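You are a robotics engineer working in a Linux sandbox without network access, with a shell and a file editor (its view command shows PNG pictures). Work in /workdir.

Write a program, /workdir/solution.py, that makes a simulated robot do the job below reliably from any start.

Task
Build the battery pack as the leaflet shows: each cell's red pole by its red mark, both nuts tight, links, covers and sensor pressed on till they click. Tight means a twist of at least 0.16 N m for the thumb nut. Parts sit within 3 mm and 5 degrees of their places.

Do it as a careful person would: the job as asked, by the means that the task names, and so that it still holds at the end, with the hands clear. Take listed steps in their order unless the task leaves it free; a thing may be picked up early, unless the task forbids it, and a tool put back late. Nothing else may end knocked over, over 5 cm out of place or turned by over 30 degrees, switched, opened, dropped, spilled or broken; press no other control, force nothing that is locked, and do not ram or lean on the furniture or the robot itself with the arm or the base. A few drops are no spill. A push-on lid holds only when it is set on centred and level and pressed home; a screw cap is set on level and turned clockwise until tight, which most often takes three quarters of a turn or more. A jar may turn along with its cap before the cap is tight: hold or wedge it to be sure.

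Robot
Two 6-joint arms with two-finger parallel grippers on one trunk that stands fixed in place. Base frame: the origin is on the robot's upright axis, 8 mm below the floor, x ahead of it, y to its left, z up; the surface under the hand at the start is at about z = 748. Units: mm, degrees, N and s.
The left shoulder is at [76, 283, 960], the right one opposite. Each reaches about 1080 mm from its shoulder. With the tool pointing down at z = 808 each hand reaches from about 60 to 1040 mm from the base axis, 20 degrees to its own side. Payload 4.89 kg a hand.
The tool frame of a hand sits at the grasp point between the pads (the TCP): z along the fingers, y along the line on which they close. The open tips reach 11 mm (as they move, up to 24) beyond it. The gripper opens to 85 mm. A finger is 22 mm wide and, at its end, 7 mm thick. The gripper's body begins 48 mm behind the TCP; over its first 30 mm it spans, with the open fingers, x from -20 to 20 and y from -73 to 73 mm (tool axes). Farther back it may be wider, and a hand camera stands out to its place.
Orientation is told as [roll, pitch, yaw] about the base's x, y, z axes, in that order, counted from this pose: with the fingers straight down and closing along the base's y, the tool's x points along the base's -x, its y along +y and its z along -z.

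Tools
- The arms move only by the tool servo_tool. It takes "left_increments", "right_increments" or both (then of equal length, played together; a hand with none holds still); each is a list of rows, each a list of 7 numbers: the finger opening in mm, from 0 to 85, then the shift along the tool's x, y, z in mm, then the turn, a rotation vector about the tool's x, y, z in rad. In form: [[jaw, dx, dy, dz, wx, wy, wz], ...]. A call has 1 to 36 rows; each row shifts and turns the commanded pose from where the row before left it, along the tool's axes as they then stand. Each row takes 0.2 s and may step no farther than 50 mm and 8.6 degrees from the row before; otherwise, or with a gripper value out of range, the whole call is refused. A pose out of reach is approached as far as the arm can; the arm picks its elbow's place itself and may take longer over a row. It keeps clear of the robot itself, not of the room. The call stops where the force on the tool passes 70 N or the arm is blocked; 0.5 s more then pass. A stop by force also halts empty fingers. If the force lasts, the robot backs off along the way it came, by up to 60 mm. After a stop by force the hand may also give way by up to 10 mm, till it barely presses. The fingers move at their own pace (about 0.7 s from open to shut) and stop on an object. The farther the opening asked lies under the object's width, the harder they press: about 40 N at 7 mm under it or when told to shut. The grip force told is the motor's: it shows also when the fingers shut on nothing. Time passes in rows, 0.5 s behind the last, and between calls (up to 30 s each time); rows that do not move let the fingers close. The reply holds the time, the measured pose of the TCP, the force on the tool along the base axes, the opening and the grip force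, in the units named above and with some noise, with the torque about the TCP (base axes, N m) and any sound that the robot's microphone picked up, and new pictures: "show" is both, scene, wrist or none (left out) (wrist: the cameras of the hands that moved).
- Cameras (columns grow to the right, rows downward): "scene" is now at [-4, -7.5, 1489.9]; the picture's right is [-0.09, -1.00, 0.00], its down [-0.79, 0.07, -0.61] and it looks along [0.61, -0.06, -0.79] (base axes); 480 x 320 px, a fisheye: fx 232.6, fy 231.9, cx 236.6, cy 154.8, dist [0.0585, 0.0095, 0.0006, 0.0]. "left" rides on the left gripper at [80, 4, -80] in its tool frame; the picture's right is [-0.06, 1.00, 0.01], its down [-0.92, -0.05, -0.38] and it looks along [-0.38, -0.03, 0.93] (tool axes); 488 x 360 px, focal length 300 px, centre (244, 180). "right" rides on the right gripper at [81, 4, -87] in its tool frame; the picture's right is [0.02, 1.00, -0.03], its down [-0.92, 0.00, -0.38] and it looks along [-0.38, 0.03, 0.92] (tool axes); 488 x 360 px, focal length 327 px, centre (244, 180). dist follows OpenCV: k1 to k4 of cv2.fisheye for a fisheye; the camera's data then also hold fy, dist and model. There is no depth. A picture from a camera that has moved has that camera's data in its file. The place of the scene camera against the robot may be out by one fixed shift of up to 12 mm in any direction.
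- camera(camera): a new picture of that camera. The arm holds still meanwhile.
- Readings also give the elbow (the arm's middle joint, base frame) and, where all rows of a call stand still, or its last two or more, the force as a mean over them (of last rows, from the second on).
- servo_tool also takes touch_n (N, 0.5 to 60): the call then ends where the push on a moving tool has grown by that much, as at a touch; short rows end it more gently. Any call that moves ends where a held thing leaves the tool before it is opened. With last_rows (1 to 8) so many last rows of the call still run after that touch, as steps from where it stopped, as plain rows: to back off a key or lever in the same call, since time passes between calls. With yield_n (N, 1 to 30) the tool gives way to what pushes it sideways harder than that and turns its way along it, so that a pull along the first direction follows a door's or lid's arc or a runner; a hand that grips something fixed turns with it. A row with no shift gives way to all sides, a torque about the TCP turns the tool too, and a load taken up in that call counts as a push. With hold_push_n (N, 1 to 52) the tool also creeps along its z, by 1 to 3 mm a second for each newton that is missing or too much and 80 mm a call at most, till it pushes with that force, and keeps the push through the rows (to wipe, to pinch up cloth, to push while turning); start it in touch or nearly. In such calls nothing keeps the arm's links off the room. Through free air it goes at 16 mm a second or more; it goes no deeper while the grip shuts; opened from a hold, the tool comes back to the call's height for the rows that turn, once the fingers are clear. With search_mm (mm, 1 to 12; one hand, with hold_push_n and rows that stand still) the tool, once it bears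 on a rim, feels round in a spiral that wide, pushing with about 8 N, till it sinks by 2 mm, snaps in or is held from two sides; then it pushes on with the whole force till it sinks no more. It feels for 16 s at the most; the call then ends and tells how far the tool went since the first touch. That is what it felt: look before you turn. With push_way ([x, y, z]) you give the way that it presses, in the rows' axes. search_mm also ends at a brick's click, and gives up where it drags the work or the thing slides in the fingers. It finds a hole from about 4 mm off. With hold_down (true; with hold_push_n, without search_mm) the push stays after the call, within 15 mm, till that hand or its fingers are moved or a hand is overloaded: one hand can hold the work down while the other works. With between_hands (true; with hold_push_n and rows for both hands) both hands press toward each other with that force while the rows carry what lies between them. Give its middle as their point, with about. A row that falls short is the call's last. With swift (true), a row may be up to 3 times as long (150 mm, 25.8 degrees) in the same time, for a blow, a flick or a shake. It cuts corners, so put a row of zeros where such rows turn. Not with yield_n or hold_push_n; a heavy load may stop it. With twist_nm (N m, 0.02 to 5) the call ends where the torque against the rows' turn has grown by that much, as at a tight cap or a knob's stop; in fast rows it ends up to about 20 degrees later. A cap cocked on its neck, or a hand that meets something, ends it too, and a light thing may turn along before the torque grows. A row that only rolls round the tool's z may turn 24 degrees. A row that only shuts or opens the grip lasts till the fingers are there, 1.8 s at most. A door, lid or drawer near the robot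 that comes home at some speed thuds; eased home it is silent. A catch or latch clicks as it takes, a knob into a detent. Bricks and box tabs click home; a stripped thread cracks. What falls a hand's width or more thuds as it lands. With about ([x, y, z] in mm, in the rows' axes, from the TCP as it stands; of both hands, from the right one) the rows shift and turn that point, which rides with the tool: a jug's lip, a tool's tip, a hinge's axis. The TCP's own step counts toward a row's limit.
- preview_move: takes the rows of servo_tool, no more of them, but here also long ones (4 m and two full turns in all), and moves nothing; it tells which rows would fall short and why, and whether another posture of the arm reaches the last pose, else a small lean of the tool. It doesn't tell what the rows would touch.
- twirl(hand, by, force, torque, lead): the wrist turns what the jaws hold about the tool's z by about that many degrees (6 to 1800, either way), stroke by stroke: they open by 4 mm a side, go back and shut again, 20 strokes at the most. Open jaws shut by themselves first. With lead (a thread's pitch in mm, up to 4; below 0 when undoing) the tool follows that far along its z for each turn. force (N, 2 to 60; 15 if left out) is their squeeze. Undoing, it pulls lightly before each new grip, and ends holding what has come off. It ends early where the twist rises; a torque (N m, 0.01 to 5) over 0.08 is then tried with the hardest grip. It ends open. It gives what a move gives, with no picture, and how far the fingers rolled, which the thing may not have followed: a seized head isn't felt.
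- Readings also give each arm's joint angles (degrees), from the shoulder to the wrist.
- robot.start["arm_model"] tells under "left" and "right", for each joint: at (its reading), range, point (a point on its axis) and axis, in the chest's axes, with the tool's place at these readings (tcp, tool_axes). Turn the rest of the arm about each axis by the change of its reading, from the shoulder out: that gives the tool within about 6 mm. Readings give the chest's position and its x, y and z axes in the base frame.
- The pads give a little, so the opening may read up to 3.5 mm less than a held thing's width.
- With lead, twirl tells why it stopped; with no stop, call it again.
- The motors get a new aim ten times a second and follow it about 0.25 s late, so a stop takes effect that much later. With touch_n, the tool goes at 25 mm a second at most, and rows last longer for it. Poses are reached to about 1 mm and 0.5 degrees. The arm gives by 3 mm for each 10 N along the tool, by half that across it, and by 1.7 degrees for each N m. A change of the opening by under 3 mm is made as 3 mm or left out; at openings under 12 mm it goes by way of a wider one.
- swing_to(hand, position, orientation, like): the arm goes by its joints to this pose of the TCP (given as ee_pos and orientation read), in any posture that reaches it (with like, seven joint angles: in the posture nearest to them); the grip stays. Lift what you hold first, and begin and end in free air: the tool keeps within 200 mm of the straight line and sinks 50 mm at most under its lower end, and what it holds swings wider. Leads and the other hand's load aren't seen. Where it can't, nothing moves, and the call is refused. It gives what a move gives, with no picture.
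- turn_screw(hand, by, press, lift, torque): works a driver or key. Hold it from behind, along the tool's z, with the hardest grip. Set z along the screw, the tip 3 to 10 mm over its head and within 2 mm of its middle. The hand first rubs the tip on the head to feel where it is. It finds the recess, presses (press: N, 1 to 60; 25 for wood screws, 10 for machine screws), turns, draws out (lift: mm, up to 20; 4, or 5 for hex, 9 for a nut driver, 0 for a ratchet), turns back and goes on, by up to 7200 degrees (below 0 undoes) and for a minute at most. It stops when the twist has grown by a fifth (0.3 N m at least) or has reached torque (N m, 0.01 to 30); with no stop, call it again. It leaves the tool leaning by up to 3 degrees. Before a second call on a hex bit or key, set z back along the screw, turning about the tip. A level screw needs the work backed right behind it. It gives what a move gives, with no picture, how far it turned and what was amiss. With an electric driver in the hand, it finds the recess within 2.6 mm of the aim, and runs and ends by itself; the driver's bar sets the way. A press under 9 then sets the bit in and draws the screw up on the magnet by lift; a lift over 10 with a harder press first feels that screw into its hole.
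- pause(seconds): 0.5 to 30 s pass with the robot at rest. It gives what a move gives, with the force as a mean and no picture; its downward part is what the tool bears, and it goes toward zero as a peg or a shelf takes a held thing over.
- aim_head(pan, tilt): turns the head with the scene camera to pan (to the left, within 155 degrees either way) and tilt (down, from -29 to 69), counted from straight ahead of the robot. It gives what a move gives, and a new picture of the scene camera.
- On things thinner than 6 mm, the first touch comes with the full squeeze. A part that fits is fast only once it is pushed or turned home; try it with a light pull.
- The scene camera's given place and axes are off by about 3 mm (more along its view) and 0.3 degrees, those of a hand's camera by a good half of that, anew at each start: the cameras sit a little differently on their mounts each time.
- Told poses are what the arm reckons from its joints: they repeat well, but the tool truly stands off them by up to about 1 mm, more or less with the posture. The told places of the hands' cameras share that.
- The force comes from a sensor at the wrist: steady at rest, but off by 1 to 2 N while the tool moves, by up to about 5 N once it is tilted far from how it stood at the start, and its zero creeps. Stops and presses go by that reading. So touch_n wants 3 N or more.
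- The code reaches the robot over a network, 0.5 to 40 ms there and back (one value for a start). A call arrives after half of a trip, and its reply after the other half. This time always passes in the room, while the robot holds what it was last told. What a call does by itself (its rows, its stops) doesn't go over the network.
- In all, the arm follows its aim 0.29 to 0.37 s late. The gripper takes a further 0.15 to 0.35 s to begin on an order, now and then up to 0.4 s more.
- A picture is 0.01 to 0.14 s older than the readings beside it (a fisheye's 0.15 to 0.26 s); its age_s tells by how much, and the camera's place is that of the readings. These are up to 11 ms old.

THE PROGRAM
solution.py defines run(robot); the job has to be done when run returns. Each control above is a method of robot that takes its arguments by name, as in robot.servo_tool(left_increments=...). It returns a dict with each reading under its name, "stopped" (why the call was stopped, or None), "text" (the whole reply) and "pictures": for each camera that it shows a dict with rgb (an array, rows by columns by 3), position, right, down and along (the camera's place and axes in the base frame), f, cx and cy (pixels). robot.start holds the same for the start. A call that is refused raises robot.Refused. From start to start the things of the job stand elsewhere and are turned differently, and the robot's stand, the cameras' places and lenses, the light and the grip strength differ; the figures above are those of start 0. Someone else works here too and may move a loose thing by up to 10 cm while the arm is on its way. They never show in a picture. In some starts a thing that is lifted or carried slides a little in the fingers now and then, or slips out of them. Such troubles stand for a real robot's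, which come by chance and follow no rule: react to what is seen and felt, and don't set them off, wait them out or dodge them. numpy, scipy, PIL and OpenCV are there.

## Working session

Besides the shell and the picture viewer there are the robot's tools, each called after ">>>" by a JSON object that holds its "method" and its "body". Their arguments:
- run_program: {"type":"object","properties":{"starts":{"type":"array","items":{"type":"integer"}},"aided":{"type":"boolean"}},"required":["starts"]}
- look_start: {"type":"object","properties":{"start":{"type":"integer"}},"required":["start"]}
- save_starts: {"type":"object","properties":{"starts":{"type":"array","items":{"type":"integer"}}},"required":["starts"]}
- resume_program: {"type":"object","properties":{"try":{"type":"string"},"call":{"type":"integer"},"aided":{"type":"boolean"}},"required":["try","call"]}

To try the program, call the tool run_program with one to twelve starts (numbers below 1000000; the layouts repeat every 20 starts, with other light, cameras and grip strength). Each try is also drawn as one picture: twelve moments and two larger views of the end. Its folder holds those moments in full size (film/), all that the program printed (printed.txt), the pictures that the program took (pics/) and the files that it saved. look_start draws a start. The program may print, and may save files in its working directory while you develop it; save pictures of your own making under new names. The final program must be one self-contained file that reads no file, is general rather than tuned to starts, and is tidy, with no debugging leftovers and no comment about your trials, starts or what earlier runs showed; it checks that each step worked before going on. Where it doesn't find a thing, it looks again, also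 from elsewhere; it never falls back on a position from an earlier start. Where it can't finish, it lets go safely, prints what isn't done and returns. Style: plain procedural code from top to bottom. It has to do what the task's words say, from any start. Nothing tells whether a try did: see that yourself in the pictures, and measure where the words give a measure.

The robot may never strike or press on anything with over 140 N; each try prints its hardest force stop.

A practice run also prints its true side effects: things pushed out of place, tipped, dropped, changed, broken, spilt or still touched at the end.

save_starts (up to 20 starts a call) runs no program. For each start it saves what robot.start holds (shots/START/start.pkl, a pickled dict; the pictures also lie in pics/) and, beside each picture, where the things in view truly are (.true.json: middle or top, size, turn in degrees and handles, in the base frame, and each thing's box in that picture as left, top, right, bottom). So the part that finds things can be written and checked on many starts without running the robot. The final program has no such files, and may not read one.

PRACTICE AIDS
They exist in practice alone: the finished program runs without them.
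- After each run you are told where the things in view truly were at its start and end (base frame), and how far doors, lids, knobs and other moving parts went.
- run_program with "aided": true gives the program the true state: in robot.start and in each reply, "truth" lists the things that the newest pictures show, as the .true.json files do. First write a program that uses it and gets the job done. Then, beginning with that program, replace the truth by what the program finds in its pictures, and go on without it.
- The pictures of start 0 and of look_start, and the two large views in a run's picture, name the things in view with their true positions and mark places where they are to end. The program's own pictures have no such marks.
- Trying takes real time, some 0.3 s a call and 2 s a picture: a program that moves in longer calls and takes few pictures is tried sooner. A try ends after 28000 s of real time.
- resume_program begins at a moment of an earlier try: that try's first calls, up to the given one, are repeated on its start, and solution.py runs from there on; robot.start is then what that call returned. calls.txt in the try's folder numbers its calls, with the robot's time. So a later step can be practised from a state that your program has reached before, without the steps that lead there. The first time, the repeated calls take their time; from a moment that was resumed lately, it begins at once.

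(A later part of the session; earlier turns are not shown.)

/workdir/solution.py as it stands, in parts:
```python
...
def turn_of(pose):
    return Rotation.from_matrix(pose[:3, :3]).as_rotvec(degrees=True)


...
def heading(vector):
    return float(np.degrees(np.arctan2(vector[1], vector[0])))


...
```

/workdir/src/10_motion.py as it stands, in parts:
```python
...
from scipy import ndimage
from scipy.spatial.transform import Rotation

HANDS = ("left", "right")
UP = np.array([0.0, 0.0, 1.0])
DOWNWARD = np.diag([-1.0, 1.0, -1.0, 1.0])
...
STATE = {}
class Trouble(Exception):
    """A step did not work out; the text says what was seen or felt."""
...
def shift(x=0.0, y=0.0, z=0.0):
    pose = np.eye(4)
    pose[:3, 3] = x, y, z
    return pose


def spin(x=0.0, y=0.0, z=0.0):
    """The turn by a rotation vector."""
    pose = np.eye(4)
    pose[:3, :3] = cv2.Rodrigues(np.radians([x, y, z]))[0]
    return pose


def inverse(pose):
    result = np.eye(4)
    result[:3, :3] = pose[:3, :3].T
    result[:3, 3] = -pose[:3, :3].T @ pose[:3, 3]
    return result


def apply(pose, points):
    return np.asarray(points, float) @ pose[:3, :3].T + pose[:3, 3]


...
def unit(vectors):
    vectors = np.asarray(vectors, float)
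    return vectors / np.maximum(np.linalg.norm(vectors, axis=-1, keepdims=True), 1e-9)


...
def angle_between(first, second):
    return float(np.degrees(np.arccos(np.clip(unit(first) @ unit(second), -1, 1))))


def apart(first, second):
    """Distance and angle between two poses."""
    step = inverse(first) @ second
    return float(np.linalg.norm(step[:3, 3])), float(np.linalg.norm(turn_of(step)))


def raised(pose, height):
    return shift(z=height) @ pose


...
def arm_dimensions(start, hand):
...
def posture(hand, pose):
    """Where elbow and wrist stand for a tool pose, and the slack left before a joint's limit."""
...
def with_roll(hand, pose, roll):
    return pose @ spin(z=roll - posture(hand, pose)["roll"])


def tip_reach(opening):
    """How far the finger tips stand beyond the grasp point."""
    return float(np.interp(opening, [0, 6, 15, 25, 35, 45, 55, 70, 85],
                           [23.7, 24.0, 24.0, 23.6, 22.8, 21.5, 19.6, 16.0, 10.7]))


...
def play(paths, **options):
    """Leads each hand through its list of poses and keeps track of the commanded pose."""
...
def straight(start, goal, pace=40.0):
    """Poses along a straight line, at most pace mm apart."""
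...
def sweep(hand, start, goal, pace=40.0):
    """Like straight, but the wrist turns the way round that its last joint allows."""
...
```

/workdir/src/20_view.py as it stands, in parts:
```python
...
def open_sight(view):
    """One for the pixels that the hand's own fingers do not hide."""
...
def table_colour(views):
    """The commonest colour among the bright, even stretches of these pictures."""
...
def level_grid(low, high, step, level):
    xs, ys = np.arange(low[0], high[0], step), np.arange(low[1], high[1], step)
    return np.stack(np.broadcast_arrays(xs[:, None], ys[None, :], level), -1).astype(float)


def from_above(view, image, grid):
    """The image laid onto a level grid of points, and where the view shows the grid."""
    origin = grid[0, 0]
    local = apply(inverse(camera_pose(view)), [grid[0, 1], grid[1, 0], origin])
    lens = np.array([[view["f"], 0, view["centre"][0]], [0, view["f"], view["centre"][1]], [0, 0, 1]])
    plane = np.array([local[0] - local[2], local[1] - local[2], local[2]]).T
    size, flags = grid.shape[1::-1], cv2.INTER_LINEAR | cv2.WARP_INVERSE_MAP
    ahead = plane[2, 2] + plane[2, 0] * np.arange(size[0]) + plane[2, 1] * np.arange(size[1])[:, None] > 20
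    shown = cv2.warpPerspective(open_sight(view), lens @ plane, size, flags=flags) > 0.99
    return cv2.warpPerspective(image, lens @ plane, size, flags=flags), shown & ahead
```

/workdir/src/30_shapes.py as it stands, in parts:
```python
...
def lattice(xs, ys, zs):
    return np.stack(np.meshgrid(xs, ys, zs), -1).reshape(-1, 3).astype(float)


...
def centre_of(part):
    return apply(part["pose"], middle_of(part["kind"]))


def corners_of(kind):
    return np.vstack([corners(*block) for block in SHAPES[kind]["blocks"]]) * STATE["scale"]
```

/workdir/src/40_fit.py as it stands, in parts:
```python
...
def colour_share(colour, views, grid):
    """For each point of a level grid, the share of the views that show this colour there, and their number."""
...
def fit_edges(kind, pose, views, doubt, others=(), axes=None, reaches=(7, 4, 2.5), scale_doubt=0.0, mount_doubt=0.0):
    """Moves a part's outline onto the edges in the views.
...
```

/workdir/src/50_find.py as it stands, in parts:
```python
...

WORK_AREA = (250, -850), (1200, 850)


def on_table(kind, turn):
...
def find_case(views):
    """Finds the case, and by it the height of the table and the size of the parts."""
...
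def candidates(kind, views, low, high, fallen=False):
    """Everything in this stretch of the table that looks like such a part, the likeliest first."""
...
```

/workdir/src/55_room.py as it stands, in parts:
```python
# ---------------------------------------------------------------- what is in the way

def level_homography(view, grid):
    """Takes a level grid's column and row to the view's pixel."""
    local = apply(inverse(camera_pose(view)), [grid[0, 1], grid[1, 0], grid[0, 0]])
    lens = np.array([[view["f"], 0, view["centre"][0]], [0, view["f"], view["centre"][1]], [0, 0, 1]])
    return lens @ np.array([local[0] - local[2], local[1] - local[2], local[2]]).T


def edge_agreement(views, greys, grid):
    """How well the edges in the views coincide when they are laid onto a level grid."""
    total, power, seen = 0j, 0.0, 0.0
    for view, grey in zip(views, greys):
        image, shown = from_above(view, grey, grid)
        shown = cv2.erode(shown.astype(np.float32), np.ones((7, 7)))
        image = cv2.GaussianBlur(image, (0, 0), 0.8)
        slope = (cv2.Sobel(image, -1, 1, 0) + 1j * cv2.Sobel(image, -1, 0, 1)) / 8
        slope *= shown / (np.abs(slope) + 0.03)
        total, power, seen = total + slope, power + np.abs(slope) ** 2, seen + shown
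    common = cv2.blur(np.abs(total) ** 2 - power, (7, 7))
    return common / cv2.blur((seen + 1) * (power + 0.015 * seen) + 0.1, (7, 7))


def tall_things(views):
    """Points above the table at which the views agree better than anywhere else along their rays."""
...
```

View /workdir/v/a.jpg

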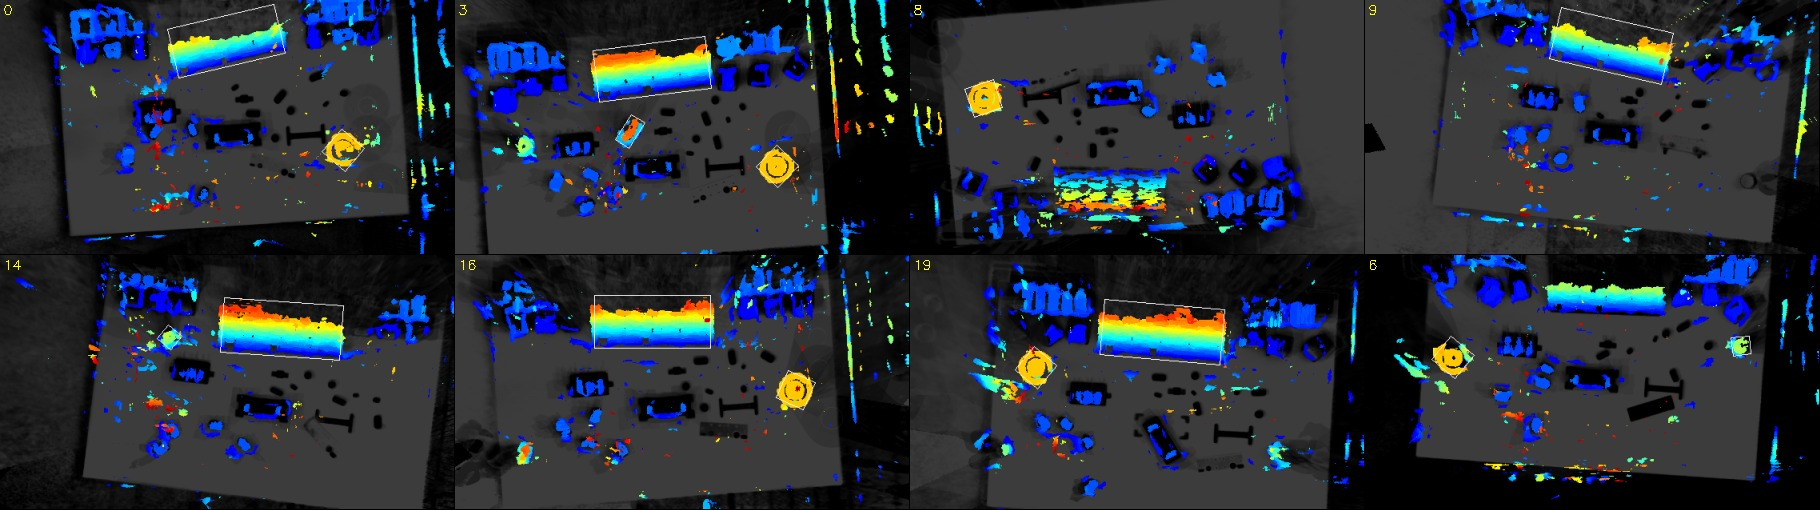

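```bash
cd /workdir && python - <<'EOF'
s=open('src/55_room.py').read()
a=s.index('def level_homography');b=s.index('def edge_agreement')
hom=s[a:b];s=s[:a]+s[b:]
s=s.replace('P[0]','0.3').replace('P[1]','0.6')
s=s.replace('''    return points[(wins > 0.6 * seen) & (wins > 2) & (points[:, 2] > STATE["table"] + 30)]
''','''    points = points[(wins > 0.6 * seen) & (wins > 3) & (points[:, 2] > STATE["table"] + 30)]
    return points[cKDTree(points).query_ball_point(points, 20, return_length=True) > 50]
''')
s+='''def low_things(views):
    """Points on whatever covers a patch of the table."""
    grid = level_grid(*WORK_AREA, 2.5, STATE["table"] + 3)
    share, seen = colour_share("table", views, grid)
    return grid[ndimage.binary_opening((share < 0.25) & (seen > 1), np.ones((2, 2)))] + 5 * UP


def distance_to(part, points):
    """How far the points are from the box round a part."""
    box, local = corners_of(part["kind"]), apply(inverse(part["pose"]), points)
    return np.linalg.norm(local - np.clip(local, box.min(0), box.max(0)), axis=-1)


def chart_room(views):
    """Keeps what else stands on the table, apart from the parts."""
    tall, low = tall_things(views), low_things(views)
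    for part in STATE["parts"]:
        tall, low = tall[distance_to(part, tall) > 35], low[distance_to(part, low) > 6]
    columns = [tall[tall[:, 2] - drop > STATE["table"] + 25] - drop * UP for drop in range(0, 320, 12)]
    STATE["tall"] = cKDTree(np.unique(np.round(np.vstack(columns) / 12), axis=0) * 12)
    STATE["low"] = cKDTree(low)


def hand_balls(hand, opening):
    """Balls that cover the hand, as rows of x, y, z in the tool's frame and radius; the pads' ends come first."""
    half, tip = opening / 2, tip_reach(opening)
    balls = [(x, side * (half + 3.5), tip - 3.5, 3.5) for side in (-1, 1) for x in (-8, -3, 3, 8)]
    for side in (-1, 1):
        balls += [(x, side * (half + 6.3), tip - back, 6.3) for x in (-5, 5) for back in (13, 21, 30, 39)]
        balls += [(0, side * (half + 15), tip - back, 17) for back in (58, 76)]
    balls += [(0, y, z, 25) for y in (-50, -25, 0, 25, 50) for z in (-72, -98)]
    balls += [(0, 0, z, 48) for z in (-130, -165, -200)] + [(-43, 0, -101, 29), (52, 0, -115, 25)]
    return np.array(balls + [(*(STATE[hand]["mount"][:3, 3] + (3, 0, -15)), 32)])


def arm_balls(hand, pose):
    elbow, wrist, knuckle, head = posture(hand, pose)["joints"]
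    middles = np.vstack([np.linspace(elbow, wrist, 7), np.linspace(wrist, knuckle, 3)[1:], np.linspace(knuckle, head, 3)[1:]])
    return np.c_[middles, np.full(len(middles), 68.0)]


def part_balls(kind):
    """Balls that fill the box round a part."""
    low, high = corners_of(kind).min(0), corners_of(kind).max(0)
    radius = min(np.min(high - low) / 2, 7)
    middles = lattice(*[np.linspace(a + radius, b - radius, int((b - a - 2 * radius) / 12 + 1.99)) for a, b in zip(low, high)])
    return np.c_[middles, np.full(len(middles), radius)]


def free_distance(points, without=()):
    """How far each point is from everything on the table."""
    distances = [STATE["tall"].query(points, distance_upper_bound=150)[0] - 12,
                 STATE["low"].query(points, distance_upper_bound=120)[0]]
    distances += [distance_to_blocks(part, points) for part in STATE["parts"] if not any(part is other for other in without)]
    return np.min(distances, 0)


def distance_to_blocks(part, points):
    local = apply(inverse(part["pose"]), points)
    return np.min([np.linalg.norm(local - np.clip(local, low, high), axis=-1)
                   for low, high in np.array(SHAPES[part["kind"]]["blocks"]) * STATE["scale"]], 0)


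def clearance(hand, poses, opening, without=()):
    """For each tool pose, how far hand, arm and load stay from things, table, the sides and the other arm."""
    balls, load = hand_balls(hand, opening), STATE[hand]["load"]
    clear_of_table = np.arange(len(balls)) >= 8
    if load and not any(load is part for part in without):
        carried = part_balls(load["kind"])
        balls = np.vstack([balls, np.c_[apply(STATE[hand]["hold"], carried[:, :3]), carried[:, 3]]])
        clear_of_table, without = np.r_[clear_of_table, np.ones(len(carried), bool)], [load, *without]
    balls = np.array([np.vstack([np.c_[apply(pose, balls[:, :3]), balls[:, 3]], arm_balls(hand, pose)]) for pose in poses])
    middles = balls[..., :3]
    above = middles[..., 2] - STATE["table"]
    above[:, :8] = 999
    other = HANDS[hand == "left"]
    rival = np.vstack([arm_balls(other, STATE[other]["pose"])[:, :3], apply(STATE[other]["pose"], [(0, 0, -20), (30, 0, -110)])])
    distances = [free_distance(middles, without), above, SIDE_ROOM - np.abs(middles[..., 1] - STATE["middle"]),
                 cKDTree(rival).query(middles)[0] - 100]
    return np.min(np.min(distances, 0) - balls[..., 3], 1)


'''
s=s.replace('''    clear_of_table = np.arange(len(balls)) >= 8
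''','').replace('''        clear_of_table, without = np.r_[clear_of_table, np.ones(len(carried), bool)], [load, *without]
''','''        without = [load, *without]
''')
s=s.replace('''what is in the way
''','''what is in the way

SIDE_ROOM = 680

''',1)
open('src/55_room.py','w').write(s)
s=open('src/20_view.py').read()
a=s.index('def from_above')
s=s[:a]+hom+'''def from_above(view, image, grid):
    """The image laid onto a level grid of points, and where the view shows the grid."""
    mapping, size, flags = level_homography(view, grid), grid.shape[1::-1], cv2.INTER_LINEAR | cv2.WARP_INVERSE_MAP
    ahead = mapping[2, 2] + mapping[2, 0] * np.arange(size[0]) + mapping[2, 1] * np.arange(size[1])[:, None] > 20
    shown = cv2.warpPerspective(open_sight(view), mapping, size, flags=flags) > 0.99
    return cv2.warpPerspective(image, mapping, size, flags=flags), shown & ahead


'''
open('src/20_view.py','w').write(s)
s=open('src/10_motion.py').read()
s=s.replace('from scipy.spatial.transform','from scipy.spatial import cKDTree\nfrom scipy.spatial.transform')
open('src/10_motion.py','w').write(s)
EOF
cat > src/60_travel.py <<'EOF'
# ---------------------------------------------------------------- moving about and looking

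IMPOSSIBLE = 1000.0


def strain(hand, poses, opening, without=(), wanted=15.0):
    """What speaks against each pose: a joint near its limit, or too little room."""
    slack = np.array([posture(hand, pose)["slack"] for pose in poses])
    costs = np.maximum(0, 25 - slack) + IMPOSSIBLE * (slack < 2)
    if np.any(slack >= 2):
        room = clearance(hand, np.array(poses)[slack >= 2], opening, without)
        costs[slack >= 2] += 60 * np.maximum(0, 1 - room / wanted) ** 2 + IMPOSSIBLE * (room < wanted / 3 - 2.5)
    return costs


def within_reach(hand, pose):
    """The pose, shifted toward or away from the shoulder as far as the arm needs."""
    if posture(hand, pose)["slack"] >= 2:
        return pose
    outward, roll = unit((pose[:3, 3] - STATE[hand]["arm"]["base"])[:2]), posture(hand, pose)["roll"]
    for step in sorted(range(-300, 301, 10), key=abs):
        moved = with_roll(hand, shift(*outward * step) @ pose, roll)
        if posture(hand, moved)["slack"] >= 2:
            return moved
    return pose


def route(hand, start, goal, level, pace):
    """Up to a level, across, and down."""
    first, last = (within_reach(hand, raised(pose, max(0, level - pose[2, 3]))) for pose in (start, goal))
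    path = [start]
    for one, other in ((start, first), (first, last), (last, goal)):
        for pose in sweep(hand, one, other, pace):
            path += straight(path[-1], within_reach(hand, pose), pace + 1)
        path.append(path[-1])
    return path[1:] + straight(path[-1], goal, pace)


def travel(hand, goal, show=None):
    """Brings a hand to a pose by the lowest way that is free."""
    side = STATE[hand]
    start, opening = side["aim"], max(side["opening"], side["jaw"])
    options = []
    for level in [0, *np.arange(max(start[2, 3], goal[2, 3]), STATE["table"] + 460, 30)]:
        path = np.array([start] + route(hand, start, goal, level, 20))
        room = clearance(hand, path, opening)
        ends = [room[end] - 2 + 0.1 * np.linalg.norm(path[:, :3, 3] - path[end, :3, 3], axis=1) for end in (0, -1)]
        options.append((np.max(np.minimum(np.minimum(*ends), 18) - room), level))
        if options[-1][0] <= 0:
            break
    path = route(hand, start, goal, min(options)[1], 25 if side["load"] else 40)
    reply = play({hand: path + [goal]}, show=show)
    if reply["stopped"] or apart(side["pose"], goal)[0] > 5:
        raise Trouble(f"the {hand} hand did not get where it was sent: {reply['stopped']}")


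def eye_poses(hand, eye, target):
    """The tool poses that put the hand's camera at a place, looking at a point, and what speaks against each."""
    way = unit(np.subtract(target, eye))
    camera = shift(*eye) @ spin(*unit(np.cross(-UP, way)) * angle_between(-UP, way)) @ DOWNWARD
    poses = [camera @ spin(z=roll) @ spin(x=-4) @ inverse(STATE[hand]["mount"]) for roll in range(0, 360, 15)]
    now = posture(hand, STATE[hand]["aim"])["roll"]
    effort = [0.5 * angle_between(pose[:3, 2], -UP) + 0.05 * abs(posture(hand, pose)["roll"] - now) for pose in poses]
    return poses, strain(hand, poses, 85, wanted=30) + effort


def look_from(hand, eyes, target):
    """Takes a picture of a point from the first of the places that the camera can get to, if there is one."""
    for eye in eyes:
        poses, costs = eye_poses(hand, eye, target)
        if costs.min() < IMPOSSIBLE:
            STATE[hand]["jaw"] = 85
            travel(hand, poses[np.argmin(costs)], show="wrist")
            return [STATE[hand]["view"]]
    return []


def look_round(hand, target, distance, ways):
    """Pictures of a point from several ways, each given as a heading and an angle from the upright."""
    views = []
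    for azimuth, slant in ways:
        eyes = [target + apply(spin(z=azimuth + aside) @ spin(y=slant * steeper), UP) * distance * farther
                for steeper in (1, 0.7) for farther in (1, 1.25, 1.6) for aside in (0, 25, -25)]
        views += look_from(hand, eyes, target)
    return views


def park(hand):
    """Takes a hand up and out of the other's way."""
    STATE[hand]["jaw"] = 85
    base = STATE[hand]["arm"]["base"]
    travel(hand, shift(base[0] + 320, 0.75 * base[1] + 0.4 * STATE["middle"], STATE["table"] + 420) @ DOWNWARD)


def take_turn(hand):
    """Parks the hand that worked last when the other one is to work."""
    if STATE["working"] not in (hand, None):
        park(STATE["working"])
    STATE["working"] = hand


EOF
cat > src/65_survey.py <<'EOF'
# ---------------------------------------------------------------- getting to know the workplace

STATIONS = [((330, 250, 750), (680, 0)), ((300, 70, 720), (620, 420)), ((420, 160, 770), (800, 250)),
            ((440, 300, 690), (520, 480)), ((500, 45, 730), (450, 250)), ((560, 220, 680), (800, 450)),
            ((620, 110, 650), (850, 50)), ((660, 270, 590), (560, 330)), ((730, 50, 560), (700, 420)),
            ((790, 180, 490), (850, 220))]


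def begin(robot):
    nothing = cKDTree(np.zeros((0, 3)))
    STATE.update(robot=robot, table=745.0, scale=1.0, middle=0.0, parts=[], tall=nothing, low=nothing, working=None)
    for hand in HANDS:
        STATE[hand] = {"arm": arm_dimensions(robot.start, hand), "jaw": 85, "mount_error": np.eye(4), "load": None}
    note(robot.start)
    for hand in HANDS:
        side = STATE[hand]
        side["aim"], side["mount"] = side["pose"], inverse(side["pose"]) @ side["view"]["told"]
    play({hand: straight(STATE[hand]["aim"], raised(STATE[hand]["aim"], STATE["table"] + 420 - STATE[hand]["aim"][2, 3]))
          for hand in HANDS})
    for hand in HANDS:
        park(hand)


def survey(offset=0):
    """Pictures of the whole table from high up, each from another place."""
    views = []
    for hand, sign in zip(HANDS, (1, -1)):
        take_turn(hand)
        for eye, target in STATIONS:
            views += look_from(hand, [np.multiply(eye, (1, sign, 1)) + (-offset - back, 0, STATE["table"]) for back in (0, 40, 80)],
                               (target[0], sign * target[1] + STATE["middle"], STATE["table"] + 100))
        STATE[hand]["table_colour"] = table_colour([view for view in views if view["hand"] == hand])
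    return views


EOF
cat > dev_run1.py <<'EOF'
import pickle
def bare(v): return {k:v[k] for k in('hand','rgb','told','f','centre','tool','opening')}
def run(robot):
    T={}
    global note
    note0=note
    def note(r):
        for t in r.get('truth',[]):
            if not any(u['name']==t['name'] and np.linalg.norm(np.subtract(u['centre'],t['centre']))<8 for u in T.values()): T[len(T)]=t
        return note0(r)
    begin(robot)
    V=survey();print(len(V))
    pickle.dump(([dict(bare(v),tag='survey') for v in V],list(T.values()),{k:v for k,v in robot.start.items() if k!='truth'}),open('survey.pkl','wb'))
EOF
cat > fake.py <<'EOF'
from dev import *
class Fake:
    "kinematic stand-in to catch code errors"
    def __init__(s,S):
        s.start=S;s.n=0;s.rows=0
    def servo_tool(s,**k):
        r={'stopped':None,'pictures':{},'text':''};s.n+=1
        for h in HANDS:
            p=STATE[h]['aim'];R=k.get(h+'_increments',[]);s.rows+=len(R)
            for w in R: assert np.linalg.norm(w[1:4])<=50 and np.degrees(np.linalg.norm(w[4:]))<=8.6,w
            r[h+'_ee_pos']=p[:3,3];r[h+'_orientation']=Rotation.from_matrix((p@DOWNWARD)[:3,:3]).as_euler('xyz',degrees=True);r[h+'_grip_width']=STATE[h]['jaw'];r[h+'_ft_force']=[0,0,0]
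            if R and k.get('show'):
                c=p@STATE[h]['mount'];r['pictures'][h]=dict(s.start['pictures'][h],position=c[:3,3],right=c[:3,0],down=c[:3,1],along=c[:3,2])
                q=posture(h,p);print(h,c[:3,3].round(),'tilt',round(angle_between(p[:3,2],-UP)),'roll',round(q['roll']),'slack',round(q['slack']),'wrist',q['joints'][1].round())
        return r
if __name__=='__main__':
    V,T,S=load(0);R=Fake(S);t=time.time();begin(R);survey();print(R.n,R.rows,time.time()-t,STATE['left']['arm'])
EOF
export OMP_NUM_THREADS=1 OPENBLAS_NUM_THREADS=1; python fake.py; cat src/*.py dev_run1.py > solution.py
```

```text
left [ 330.  250. 1495.] tilt 15 roll 18 slack 40 wrist [ 287.  387. 1650.]
left [ 300.   70. 1465.] tilt 19 roll -83 slack 66 wrist [ 312.  249. 1641.]
left [ 420.  160. 1515.] tilt 13 roll -43 slack 35 wrist [ 382.  355. 1664.]
left [ 440.  300. 1435.] tilt 2 roll -53 slack 102 wrist [ 360.  479. 1600.]
left [ 500.   45. 1475.] tilt 0 roll -129 slack 27 wrist [ 432.  282. 1638.]
left [ 560.  220. 1425.] tilt 11 roll -51 slack 46 wrist [ 500.  393. 1586.]
left [ 620.  110. 1395.] tilt 20 roll -54 slack 50 wrist [ 574.  358. 1519.]
left [ 660.  270. 1335.] tilt 6 roll -133 slack 124 wrist [ 486.  465. 1488.]
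left [ 730.   50. 1305.] tilt 27 roll -156 slack 30 wrist [ 606.  199. 1466.]
left [ 790.  180. 1235.] tilt 12 roll -77 slack 49 wrist [ 702.  422. 1373.]
right [ 330. -250. 1495.] tilt 15 roll -20 slack 42 wrist [ 290. -385. 1642.]
right [ 300.  -70. 1465.] tilt 19 roll 80 slack 70 wrist [ 313. -251. 1637.]
right [ 420. -160. 1515.] tilt 13 roll 41 slack 39 wrist [ 383. -355. 1659.]
right [ 440. -300. 1435.] tilt 1 roll 62 slack 83 wrist [ 325. -485. 1588.]
right [ 500.  -45. 1475.] tilt 1 roll 126 slack 32 wrist [ 432. -282. 1632.]
right [ 560. -220. 1425.] tilt 12 roll 60 slack 74 wrist [ 472. -411. 1572.]
right [ 620. -110. 1395.] tilt 15 roll 38 slack 25 wrist [ 598. -334. 1529.]
right [ 660. -270. 1335.] tilt 5 roll 148 slack 66 wrist [ 472. -444. 1476.]
right [ 730.  -50. 1305.] tilt 26 roll 154 slack 39 wrist [ 607. -202. 1461.]
right [ 790. -180. 1235.] tilt 12 roll 75 slack 51 wrist [ 703. -421. 1368.]
24 386 0.5226831436157227 {'base': array([ 60.1, 419.9, 960. ]), 'upper': np.float64(425.0170500252636), 'fore': np.float64(391.9711550519283), 'side': np.float64(-133.98461999999998), 'wrist': np.float64(100.05381999999997), 'tool': np.float64(242.02104000000003)}
```

```bash
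cd /workdir && python - <<'EOF'
s=open('src/55_room.py').read()
s=s.replace('SIDE_ROOM = 680\n\n','').replace('SIDE_ROOM','STATE["side_room"]')
open('src/55_room.py','w').write(s)
s=open('src/65_survey.py').read()
s=s.replace('middle=0.0, parts=[], tall','middle=0.0, side_room=530.0,\n                 parts=[], tall')
s+='''def fit_camera_seat(hand, views, doubt, reaches):
    """Finds how the camera truly sits on its hand from pictures of the case."""
    case = STATE["case"]
    case["pose"], on_edge = fit_edges("case", case["pose"], [view for view in views if view["hand"] == hand], doubt,
                                      STATE["parts"][1:], reaches=reaches, scale_doubt=0.01, mount_doubt=2.0)
    STATE["table"] = case["pose"][2, 3]
    return on_edge


def take_stock():
    """Finds the case, the parts and whatever else stands on the table."""
    views = survey()
    pose, on_edge = find_case(views)
    STATE["case"] = {"kind": "case", "pose": pose}
    STATE.update(parts=[STATE["case"]], middle=pose[1, 3], side_room=680.0)
    for hand in HANDS:
        fit_camera_seat(hand, views, (2, 2, 2, 0, 0, 1), (3, 2))
    for kind, count in KIT.items():
        STATE["parts"] += new_parts(kind, views, *WORK_AREA)[:count]
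    chart_room(views)
    return views


def calibrate(hand):
    take_turn(hand)
    middle, yaw = apply(STATE["case"]["pose"], (0, 0, 50)), heading(STATE["case"]["pose"][:, 0])
    ways = [(yaw + turn, slant) for turn, slant in ((-90, 25), (-90, 50), (0, 25), (90, 25), (90, 50), (180, 25))]
    views = look_round(hand, middle, 220, sorted(ways, key=lambda way: way[0] % 360))
    print(hand, len(views), fit_camera_seat(hand, views, (3, 3, 3, 0, 0, 1), (7, 4, 2.5, 2)))
    return views


'''
open('src/65_survey.py','w').write(s)
s=open('src/50_find.py').read()
s=s.replace('WORK_AREA = (250, -850), (1200, 850)\n','''WORK_AREA = (250, -850), (1200, 850)
KIT = {"cell": 4, "barrier": 3, "frame": 1, "link": 3, "nut": 2, "sensor": 1, "red cover": 1, "black cover": 1}
''')
s+='''def new_parts(kind, views, low, high, fallen=False):
    """Candidates that are not some known part, ranked by colours and edges together."""
    found = [part for part in candidates(kind, views, low, high, fallen)
             if all(distance_to(known, centre_of(part)) > 4 for known in STATE["parts"])][:KIT[kind] + 3]
    for part in found:
        lean = 3 if kind == "frame" else 0
        part["pose"], on_edge = fit_edges(kind, part["pose"], views, (2, 2, 2, lean, lean, 5), STATE["parts"], reaches=(3, 2))
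        part["score"] += on_edge
    return sorted(found, key=lambda part: -part["score"])


'''
open('src/50_find.py','w').write(s)
EOF
cat > dev_run1.py <<'EOF'
import pickle
def bare(v): return {k:v[k] for k in('hand','rgb','told','f','centre','tool','opening')}
def run(robot):
    np.set_printoptions(precision=2,suppress=True)
    T={}
    global note
    note0=note
    def note(r):
        for t in r.get('truth',[]):
            if not any(u['name']==t['name'] and np.linalg.norm(np.subtract(u['centre'],t['centre']))<8 for u in T.values()): T[len(T)]=t
        return note0(r)
    begin(robot);V=[];C={}
    try:
        V+=[dict(bare(v),tag='survey') for v in take_stock()]
        print('table',STATE['table'],len(STATE['parts']))
        for h in HANDS[::-1]:
            V+=[dict(bare(v),tag='case') for v in calibrate(h)];c=STATE['case']['pose'];s=STATE['scale'];C[h]=c
            P=[c@shift(x*76*s,y*20,DECK*s+24+5)@spin(z=a)@DOWNWARD for x in(-1,1) for y in(-1,1) for a in(0,180)]
            g=P[np.argmin(strain(h,P,0,wanted=3)+strain(h,[raised(p,40) for p in P],0))];STATE[h]['jaw']=0;travel(h,raised(g,20));play({h:[g]*2})
            r=play({h:straight(g,raised(g,-10),.5)},touch_n=4);z=STATE[h]['pose'][2,3]-23.7-DECK*s
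            print(h,c[:3,3],round(s,4),'touch',round(z,2),STATE[h]['force'],STATE[h]['mount_error'][:3,3],turn_of(STATE[h]['mount_error']))
            play({h:[raised(g,20)]})
            for i,p in enumerate(STATE['parts']):
                c=centre_of(p)
                if p['kind']=='case' or (c[1]>STATE['middle'])!=(h=='left') or (p['kind'] in('cell','nut') and STATE['parts'][i-1]['kind']==p['kind']):continue
                a=heading(p['pose'][:,2]) if abs(p['pose'][2,2])<.5 else heading(p['pose'][:,0])
                W=[(a,45),(a+90,25),(a+180,45)] if p['kind'] in('link','red cover','black cover','sensor','nut') else [(a+45,25),(a+135,25)]
                V+=[dict(bare(v),tag=p['kind'],part=i) for v in look_round(h,c,170,sorted(W,key=lambda w:w[0]%360))]
    finally:
        S={k:v for k,v in STATE.items() if k!='robot'}
        for h in HANDS:S[h]={k:v for k,v in S[h].items() if k!='view'}
        pickle.dump((V,list(T.values()),S,C),open('data.pkl','wb'))
EOF
cat src/*.py dev_run1.py > solution.py
cat > t7.py <<'EOF'
import dev
from fake import *
V,T,S=load(3);tc={h:STATE[h]['table_colour'] for h in HANDS};R=Fake(S);begin(R)
for h in HANDS:STATE[h]['table_colour']=tc[h]
dev.survey=lambda:V;t=time.time();take_stock();print(time.time()-t,STATE['table'],[(p['kind'],round(p.get('score',0),2)) for p in STATE['parts']]);calibrate('left');print(time.time()-t)
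EOF
export OMP_NUM_THREADS=1 OPENBLAS_NUM_THREADS=1; python t7.py
```

```text
20.88699698448181 739.9924004062736 [('case', 0), ('cell', 1.65), ('cell', 1.64), ('cell', 1.56), ('cell', 1.49), ('barrier', 1.82), ('barrier', 1.75), ('barrier', 1.68), ('frame', 2.1), ('link', 1.85), ('link', 1.82), ('link', 1.72), ('nut', 1.72), ('nut', 1.71), ('sensor', 1.72), ('red cover', 1.5), ('black cover', 1.66)]
left [662. 116. 989.] tilt 6 roll 146 slack 74 wrist [ 554.  246. 1163.]
left [727.  49. 931.] tilt 35 roll 142 slack 78 wrist [ 706.  125. 1144.]
left [562. 202. 989.] tilt 5 roll 73 slack 233 wrist [ 499.  295. 1149.]
left [476. 102. 989.] tilt 5 roll -21 slack 235 wrist [ 492.  259. 1148.]
left [401.  97. 931.] tilt 30 roll -26 slack 167 wrist [ 373.  249. 1065.]
left [576.  16. 989.] tilt 5 roll -112 slack 208 wrist [ 534.  240. 1159.]
left 6 0.12588832487309645
21.2627854347229
```

>>> {"method": "run_program", "body": {"starts": [0,3,8,14,19,6], "aided": true}}

```text
start 0: the program ran to its end; ended at 422 s after 85 calls; force stops 0; side effects: none; picture: runs/013_start0/film.png
truly, at the start (base frame, mm): prismatic cell middle [713.0, 130.0, 793.0], turned -71.0 degrees; prismatic cell middle [473.0, 89.0, 793.0], turned -116.0 degrees; prismatic cell middle [702.0, 271.0, 793.0], turned 66.0 degrees; prismatic cell middle [607.0, 364.0, 793.0], turned 93.0 degrees; heat barrier middle [773.0, 305.0, 783.0], turned -86.0 degrees; heat barrier middle [776.0, 261.0, 783.0], turned -86.0 degrees; heat barrier middle [779.0, 217.0, 783.0], turned -86.0 degrees; top frame middle [581.0, -174.0, 751.0], turned -105.0 degrees; thumb nut middle [679.0, -181.0, 755.0], turned -115.0 degrees; thumb nut middle [782.0, -239.0, 755.0], turned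 26.0 degrees; cell link middle [771.0, -99.0, 755.0], turned -91.0 degrees; cell link middle [834.0, -200.0, 755.0], turned 140.0 degrees; cell link middle [911.0, -336.0, 755.0], turned 111.0 degrees; pole cover middle [807.0, -370.0, 756.0], turned 135.0 degrees; temperature sensor middle [868.0, -28.0, 754.0], turned -58.0 degrees; paper towel roll middle [638.0, -437.0, 863.0], turned -131.0 degrees
truly, at the end (base frame, mm): prismatic cell middle [713.0, 130.0, 793.0], turned -71.0 degrees; prismatic cell middle [473.0, 89.0, 793.0], turned -116.0 degrees; prismatic cell middle [702.0, 271.0, 793.0], turned 66.0 degrees; prismatic cell middle [607.0, 364.0, 793.0], turned 93.0 degrees; heat barrier middle [773.0, 305.0, 783.0], turned -86.0 degrees; heat barrier middle [776.0, 261.0, 783.0], turned -86.0 degrees; heat barrier middle [779.0, 217.0, 783.0], turned -86.0 degrees; top frame middle [581.0, -174.0, 751.0], turned -105.0 degrees; thumb nut middle [679.0, -181.0, 755.0], turned -115.0 degrees; thumb nut middle [782.0, -239.0, 755.0], turned 26.0 degrees; cell link middle [834.0, -200.0, 755.0], turned 140.0 degrees; cell link middle [911.0, -336.0, 755.0], turned 111.0 degrees; pole cover middle [807.0, -370.0, 756.0], turned 135.0 degrees; foam pad carton middle [1017.0, 327.0, 769.0], turned -85.0 degrees; label carton middle [1011.0, 427.0, 786.0], turned -88.0 degrees; washer carton middle [1004.0, 527.0, 769.0], turned -87.0 degrees
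table 749.2276863896558 17
right 6 0.9043715846994536
right [689.13 -26.09 748.59] 0.9987 touch 749.4 [-0.4  0.   1.2] [ 0.27 -3.42 -2.35] [-0.1   0.02  0.08]
left 6 0.90625
left [689.91 -24.99 749.01] 0.9978 touch 750.17 [-0.2 -0.4  0.1] [ 0.98 -2.77  1.2 ] [-0.21  0.17 -0.02]

start 3: the program ran to its end; ended at 437 s after 87 calls; force stops 0; side effects: none; picture: runs/013_start3/film.png
truly, at the start (base frame, mm): prismatic cell middle [476.0, 239.0, 783.0], turned -113.0 degrees; prismatic cell middle [544.0, 334.0, 783.0], turned -29.0 degrees; prismatic cell middle [430.0, 351.0, 783.0], turned 39.0 degrees; prismatic cell middle [520.0, 463.0, 783.0], turned -114.0 degrees; heat barrier middle [650.0, 440.0, 774.0], turned -86.0 degrees; heat barrier middle [653.0, 396.0, 774.0], turned -86.0 degrees; heat barrier middle [657.0, 353.0, 774.0], turned -86.0 degrees; top frame middle [488.0, -120.0, 742.0], turned -71.0 degrees; thumb nut middle [677.0, -55.0, 746.0], turned 144.0 degrees; thumb nut middle [822.0, -126.0, 746.0], turned -26.0 degrees; cell link middle [776.0, 52.0, 746.0], turned -94.0 degrees; cell link middle [753.0, -92.0, 746.0], turned -159.0 degrees; cell link middle [665.0, -134.0, 746.0], turned -166.0 degrees; pole cover middle [750.0, -174.0, 747.0], turned -163.0 degrees; pole cover middle [797.0, -228.0, 747.0], turned 28.0 degrees; temperature sensor middle [624.0, -28.0, 745.0], turned -96.0 degrees
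truly, at the end (base frame, mm): prismatic cell middle [476.0, 239.0, 783.0], turned -113.0 degrees; prismatic cell middle [544.0, 334.0, 783.0], turned -29.0 degrees; prismatic cell middle [430.0, 351.0, 783.0], turned 39.0 degrees; prismatic cell middle [520.0, 463.0, 783.0], turned -114.0 degrees; heat barrier middle [650.0, 440.0, 774.0], turned -86.0 degrees; heat barrier middle [653.0, 396.0, 774.0], turned -86.0 degrees; heat barrier middle [657.0, 353.0, 774.0], turned -86.0 degrees; top frame middle [488.0, -120.0, 742.0], turned -71.0 degrees; thumb nut middle [677.0, -55.0, 746.0], turned 144.0 degrees; thumb nut middle [822.0, -126.0, 746.0], turned -26.0 degrees; cell link middle [776.0, 52.0, 746.0], turned -94.0 degrees; cell link middle [753.0, -92.0, 746.0], turned -159.0 degrees; cell link middle [665.0, -134.0, 746.0], turned -166.0 degrees; pole cover middle [750.0, -174.0, 747.0], turned -163.0 degrees; pole cover middle [797.0, -228.0, 747.0], turned 28.0 degrees; temperature sensor middle [624.0, -28.0, 745.0], turned -96.0 degrees
table 739.1155302786722 17
right 6 0.9382716049382716
right [569.41 108.93 740.55] 0.9735 touch 741.75 [-0.1 -0.6  1.2] [-0.88 -1.2  -1.35] [-0.15 -0.1   0.09]
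left 6 0.9470468431771895
left [569.28 109.27 740.97] 0.9747 touch 741.25 [-0.2  0.2  1. ] [0.02 0.39 1.37] [-0.27 -0.26  0.09]

start 8: the program ran to its end; ended at 400 s after 79 calls; force stops 0; side effects: none; picture: runs/013_start8/film.png
truly, at the start (base frame, mm): prismatic cell middle [950.0, -94.0, 779.0], turned 74.0 degrees; prismatic cell middle [782.0, -40.0, 779.0], turned 164.0 degrees; prismatic cell middle [1002.0, -228.0, 779.0], turned 79.0 degrees; prismatic cell middle [897.0, -296.0, 779.0], turned 12.0 degrees; heat barrier middle [769.0, -249.0, 769.0], turned 95.0 degrees; heat barrier middle [766.0, -205.0, 769.0], turned 95.0 degrees; heat barrier middle [762.0, -161.0, 769.0], turned 95.0 degrees; top frame middle [891.0, 302.0, 746.0], turned 108.0 degrees; thumb nut middle [774.0, 222.0, 741.0], turned -121.0 degrees; thumb nut middle [661.0, 97.0, 741.0], turned 65.0 degrees; cell link middle [634.0, 163.0, 740.0], turned 1.0 degrees; cell link middle [757.0, 352.0, 740.0], turned -139.0 degrees; cell link middle [584.0, 378.0, 740.0], turned -23.0 degrees; pole cover middle [738.0, 217.0, 743.0], turned 75.0 degrees; pole cover middle [677.0, 289.0, 741.0], turned -29.0 degrees; temperature sensor middle [708.0, 88.0, 744.0], turned -118.0 degrees
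truly, at the end (base frame, mm): prismatic cell middle [950.0, -94.0, 779.0], turned 74.0 degrees; prismatic cell middle [782.0, -40.0, 779.0], turned 164.0 degrees; prismatic cell middle [1002.0, -228.0, 779.0], turned 79.0 degrees; prismatic cell middle [897.0, -296.0, 779.0], turned 12.0 degrees; heat barrier middle [769.0, -249.0, 769.0], turned 95.0 degrees; heat barrier middle [766.0, -205.0, 769.0], turned 95.0 degrees; heat barrier middle [762.0, -161.0, 769.0], turned 95.0 degrees; top frame middle [891.0, 302.0, 746.0], turned 108.0 degrees; thumb nut middle [774.0, 222.0, 741.0], turned -121.0 degrees; thumb nut middle [661.0, 97.0, 741.0], turned 65.0 degrees; cell link middle [634.0, 163.0, 740.0], turned 1.0 degrees; cell link middle [757.0, 352.0, 740.0], turned -139.0 degrees; cell link middle [584.0, 378.0, 740.0], turned -23.0 degrees; pole cover middle [738.0, 217.0, 743.0], turned 75.0 degrees; pole cover middle [677.0, 289.0, 741.0], turned -29.0 degrees; temperature sensor middle [708.0, 88.0, 744.0], turned -118.0 degrees
table 734.5379781799601 17
right 5 0.9230769230769231
right [846.77  82.58 733.77] 1.0026 touch 735.0 [0.5 0.1 2.1] [ 1.   -0.68  0.16] [-0.1  -0.04 -0.08]
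left 6 0.9528985507246377
left [846.45  82.81 734.14] 1.0034 touch 735.04 [-0.1  0.   1.4] [-0.23  2.29 -0.72] [-0.45 -0.13 -0.1 ]

start 14: the program ran to its end; ended at 404 s after 84 calls; force stops 0; side effects: none; picture: runs/013_start14/film.png
truly, at the start (base frame, mm): prismatic cell middle [489.0, -64.0, 790.0], turned -49.0 degrees; prismatic cell middle [560.0, 42.0, 790.0], turned 173.0 degrees; prismatic cell middle [538.0, 197.0, 790.0], turned 110.0 degrees; prismatic cell middle [471.0, 242.0, 790.0], turned -161.0 degrees; heat barrier middle [766.0, 172.0, 780.0], turned -97.0 degrees; heat barrier middle [761.0, 131.0, 780.0], turned -97.0 degrees; heat barrier middle [756.0, 89.0, 780.0], turned -97.0 degrees; top frame middle [515.0, -360.0, 759.0], turned -135.0 degrees; thumb nut middle [747.0, -303.0, 754.0], turned 98.0 degrees; thumb nut middle [712.0, -393.0, 754.0], turned -108.0 degrees; cell link middle [686.0, -187.0, 755.0], turned -115.0 degrees; cell link middle [652.0, -420.0, 753.0], turned -115.0 degrees; cell link middle [572.0, -565.0, 753.0], turned -176.0 degrees; pole cover middle [672.0, -483.0, 754.0], turned -90.0 degrees; pole cover middle [654.0, -559.0, 754.0], turned 77.0 degrees; temperature sensor middle [705.0, -248.0, 752.0], turned -125.0 degrees
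truly, at the end (base frame, mm): prismatic cell middle [489.0, -64.0, 790.0], turned -49.0 degrees; prismatic cell middle [560.0, 42.0, 790.0], turned 173.0 degrees; prismatic cell middle [538.0, 197.0, 790.0], turned 110.0 degrees; prismatic cell middle [471.0, 242.0, 790.0], turned -161.0 degrees; heat barrier middle [766.0, 172.0, 780.0], turned -97.0 degrees; heat barrier middle [761.0, 131.0, 780.0], turned -97.0 degrees; heat barrier middle [756.0, 89.0, 780.0], turned -97.0 degrees; top frame middle [441.0, -326.0, 750.0], turned -137.0 degrees; thumb nut middle [747.0, -303.0, 754.0], turned 98.0 degrees; thumb nut middle [712.0, -393.0, 754.0], turned -108.0 degrees; cell link middle [652.0, -420.0, 753.0], turned -115.0 degrees; cell link middle [572.0, -565.0, 753.0], turned -176.0 degrees; pole cover middle [672.0, -483.0, 754.0], turned -90.0 degrees; pole cover middle [654.0, -559.0, 754.0], turned 77.0 degrees; temperature sensor middle [705.0, -248.0, 752.0], turned -125.0 degrees; water bottle middle [892.0, 215.0, 843.0], turned -131.0 degrees
table 747.6217362607374 17
right 6 0.9302083333333333
right [ 623.49 -134.6   748.4 ] 0.9444 touch 749.38 [0.6 0.  0.4] [ 2.15 -2.69 -0.83] [-0.15  0.03  0.05]
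left 6 0.9353647276084949
left [ 623.24 -134.37  747.67] 0.9495 touch 748.69 [0.4 0.1 1.1] [0.21 0.82 0.47] [-0.1   0.12 -0.16]

start 19: the program ran to its end; ended at 408 s after 86 calls; force stops 0; side effects: none; picture: runs/013_start19/film.png
truly, at the start (base frame, mm): prismatic cell middle [495.0, 183.0, 780.0], turned -77.0 degrees; prismatic cell middle [565.0, 261.0, 780.0], turned 137.0 degrees; prismatic cell middle [334.0, 169.0, 780.0], turned -114.0 degrees; prismatic cell middle [567.0, 343.0, 780.0], turned -71.0 degrees; heat barrier middle [679.0, 223.0, 770.0], turned -93.0 degrees; heat barrier middle [677.0, 180.0, 770.0], turned -93.0 degrees; heat barrier middle [674.0, 137.0, 770.0], turned -93.0 degrees; top frame middle [419.0, -314.0, 739.0], turned -83.0 degrees; thumb nut middle [745.0, -220.0, 743.0], turned 18.0 degrees; thumb nut middle [602.0, -458.0, 743.0], turned -50.0 degrees; cell link middle [739.0, -86.0, 742.0], turned 87.0 degrees; cell link middle [622.0, -229.0, 742.0], turned -166.0 degrees; cell link middle [683.0, -458.0, 742.0], turned -89.0 degrees; pole cover middle [682.0, -215.0, 743.0], turned 43.0 degrees; pole cover middle [686.0, -377.0, 743.0], turned 170.0 degrees; temperature sensor middle [673.0, -85.0, 741.0], turned 74.0 degrees
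truly, at the end (base frame, mm): prismatic cell middle [495.0, 183.0, 780.0], turned -77.0 degrees; prismatic cell middle [565.0, 261.0, 780.0], turned 137.0 degrees; prismatic cell middle [334.0, 169.0, 780.0], turned -114.0 degrees; prismatic cell middle [567.0, 343.0, 780.0], turned -71.0 degrees; heat barrier middle [677.0, 180.0, 770.0], turned -93.0 degrees; heat barrier middle [674.0, 137.0, 770.0], turned -93.0 degrees; top frame middle [419.0, -314.0, 739.0], turned -83.0 degrees; thumb nut middle [745.0, -220.0, 743.0], turned 18.0 degrees; thumb nut middle [602.0, -458.0, 743.0], turned -50.0 degrees; cell link middle [739.0, -86.0, 742.0], turned 87.0 degrees; cell link middle [622.0, -229.0, 742.0], turned -166.0 degrees; cell link middle [683.0, -458.0, 742.0], turned -89.0 degrees; pole cover middle [682.0, -215.0, 743.0], turned 43.0 degrees; pole cover middle [686.0, -377.0, 743.0], turned 170.0 degrees; temperature sensor middle [673.0, -85.0, 741.0], turned 74.0 degrees; pack case middle [504.0, -95.0, 780.0], turned -149.0 degrees
table 737.1984289245872 17
right 6 0.9511201629327902
right [503.25 -95.13 736.42] 0.9692 touch 737.78 [-0.7  0.5  2.7] [ 0.54 -2.62 -2.57] [-0.26 -0.23  0.05]
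left 6 0.9569471624266145
left [503.67 -95.3  737.27] 0.9629 touch 738.26 [-0.6 -0.1  0.5] [ 1.1  -1.78 -3.9 ] [-0.18  0.04 -0.07]

start 6: the program ran to its end; ended at 441 s after 91 calls; force stops 0; side effects: none; picture: runs/013_start6/film.png
truly, at the start (base frame, mm): prismatic cell middle [718.0, 179.0, 790.0], turned -20.0 degrees; prismatic cell middle [773.0, 167.0, 790.0], turned 150.0 degrees; prismatic cell middle [558.0, 204.0, 790.0], turned 83.0 degrees; prismatic cell middle [671.0, 330.0, 790.0], turned -2.0 degrees; heat barrier middle [860.0, 313.0, 780.0], turned -94.0 degrees; heat barrier middle [857.0, 271.0, 780.0], turned -94.0 degrees; heat barrier middle [854.0, 228.0, 780.0], turned -94.0 degrees; top frame middle [624.0, -222.0, 750.0], turned -73.0 degrees; thumb nut middle [902.0, -278.0, 754.0], turned -88.0 degrees; cell link middle [928.0, -343.0, 753.0], turned -60.0 degrees; cell link middle [823.0, -42.0, 753.0], turned -63.0 degrees; cell link middle [747.0, -309.0, 753.0], turned -158.0 degrees; pole cover middle [883.0, -238.0, 754.0], turned -25.0 degrees; pole cover middle [838.0, -143.0, 754.0], turned -47.0 degrees; temperature sensor middle [863.0, -61.0, 766.0], turned -94.0 degrees; paper towel roll middle [817.0, 521.0, 862.0], turned 140.0 degrees
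truly, at the end (base frame, mm): prismatic cell middle [718.0, 179.0, 790.0], turned -20.0 degrees; prismatic cell middle [773.0, 167.0, 790.0], turned 150.0 degrees; prismatic cell middle [558.0, 204.0, 790.0], turned 83.0 degrees; prismatic cell middle [671.0, 330.0, 790.0], turned -2.0 degrees; heat barrier middle [860.0, 313.0, 780.0], turned -94.0 degrees; heat barrier middle [857.0, 271.0, 780.0], turned -94.0 degrees; heat barrier middle [854.0, 228.0, 780.0], turned -94.0 degrees; top frame middle [624.0, -222.0, 750.0], turned -73.0 degrees; thumb nut middle [902.0, -278.0, 754.0], turned -88.0 degrees; thumb nut middle [856.0, -436.0, 754.0], turned 37.0 degrees; cell link middle [928.0, -343.0, 753.0], turned -60.0 degrees; cell link middle [823.0, -42.0, 753.0], turned -63.0 degrees; cell link middle [747.0, -309.0, 753.0], turned -158.0 degrees; pole cover middle [883.0, -238.0, 754.0], turned -25.0 degrees; pole cover middle [838.0, -143.0, 754.0], turned -47.0 degrees; temperature sensor middle [863.0, -61.0, 766.0], turned -94.0 degrees
table 747.7988751495981 17
right 6 0.9501811594202898
right [731.69  -1.38 747.48] 0.9525 touch 748.06 [-0.1  0.7  0.4] [ 1.55 -1.72  0.48] [ 0.23 -0.13  0.11]
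left 6 0.9336585365853659
left [732.59  -1.6  748.15] 0.9466 touch 749.42 [ 0.5 -0.2  1.3] [ 0.84  0.56 -1.63] [-0.29  0.01 -0.12]
```

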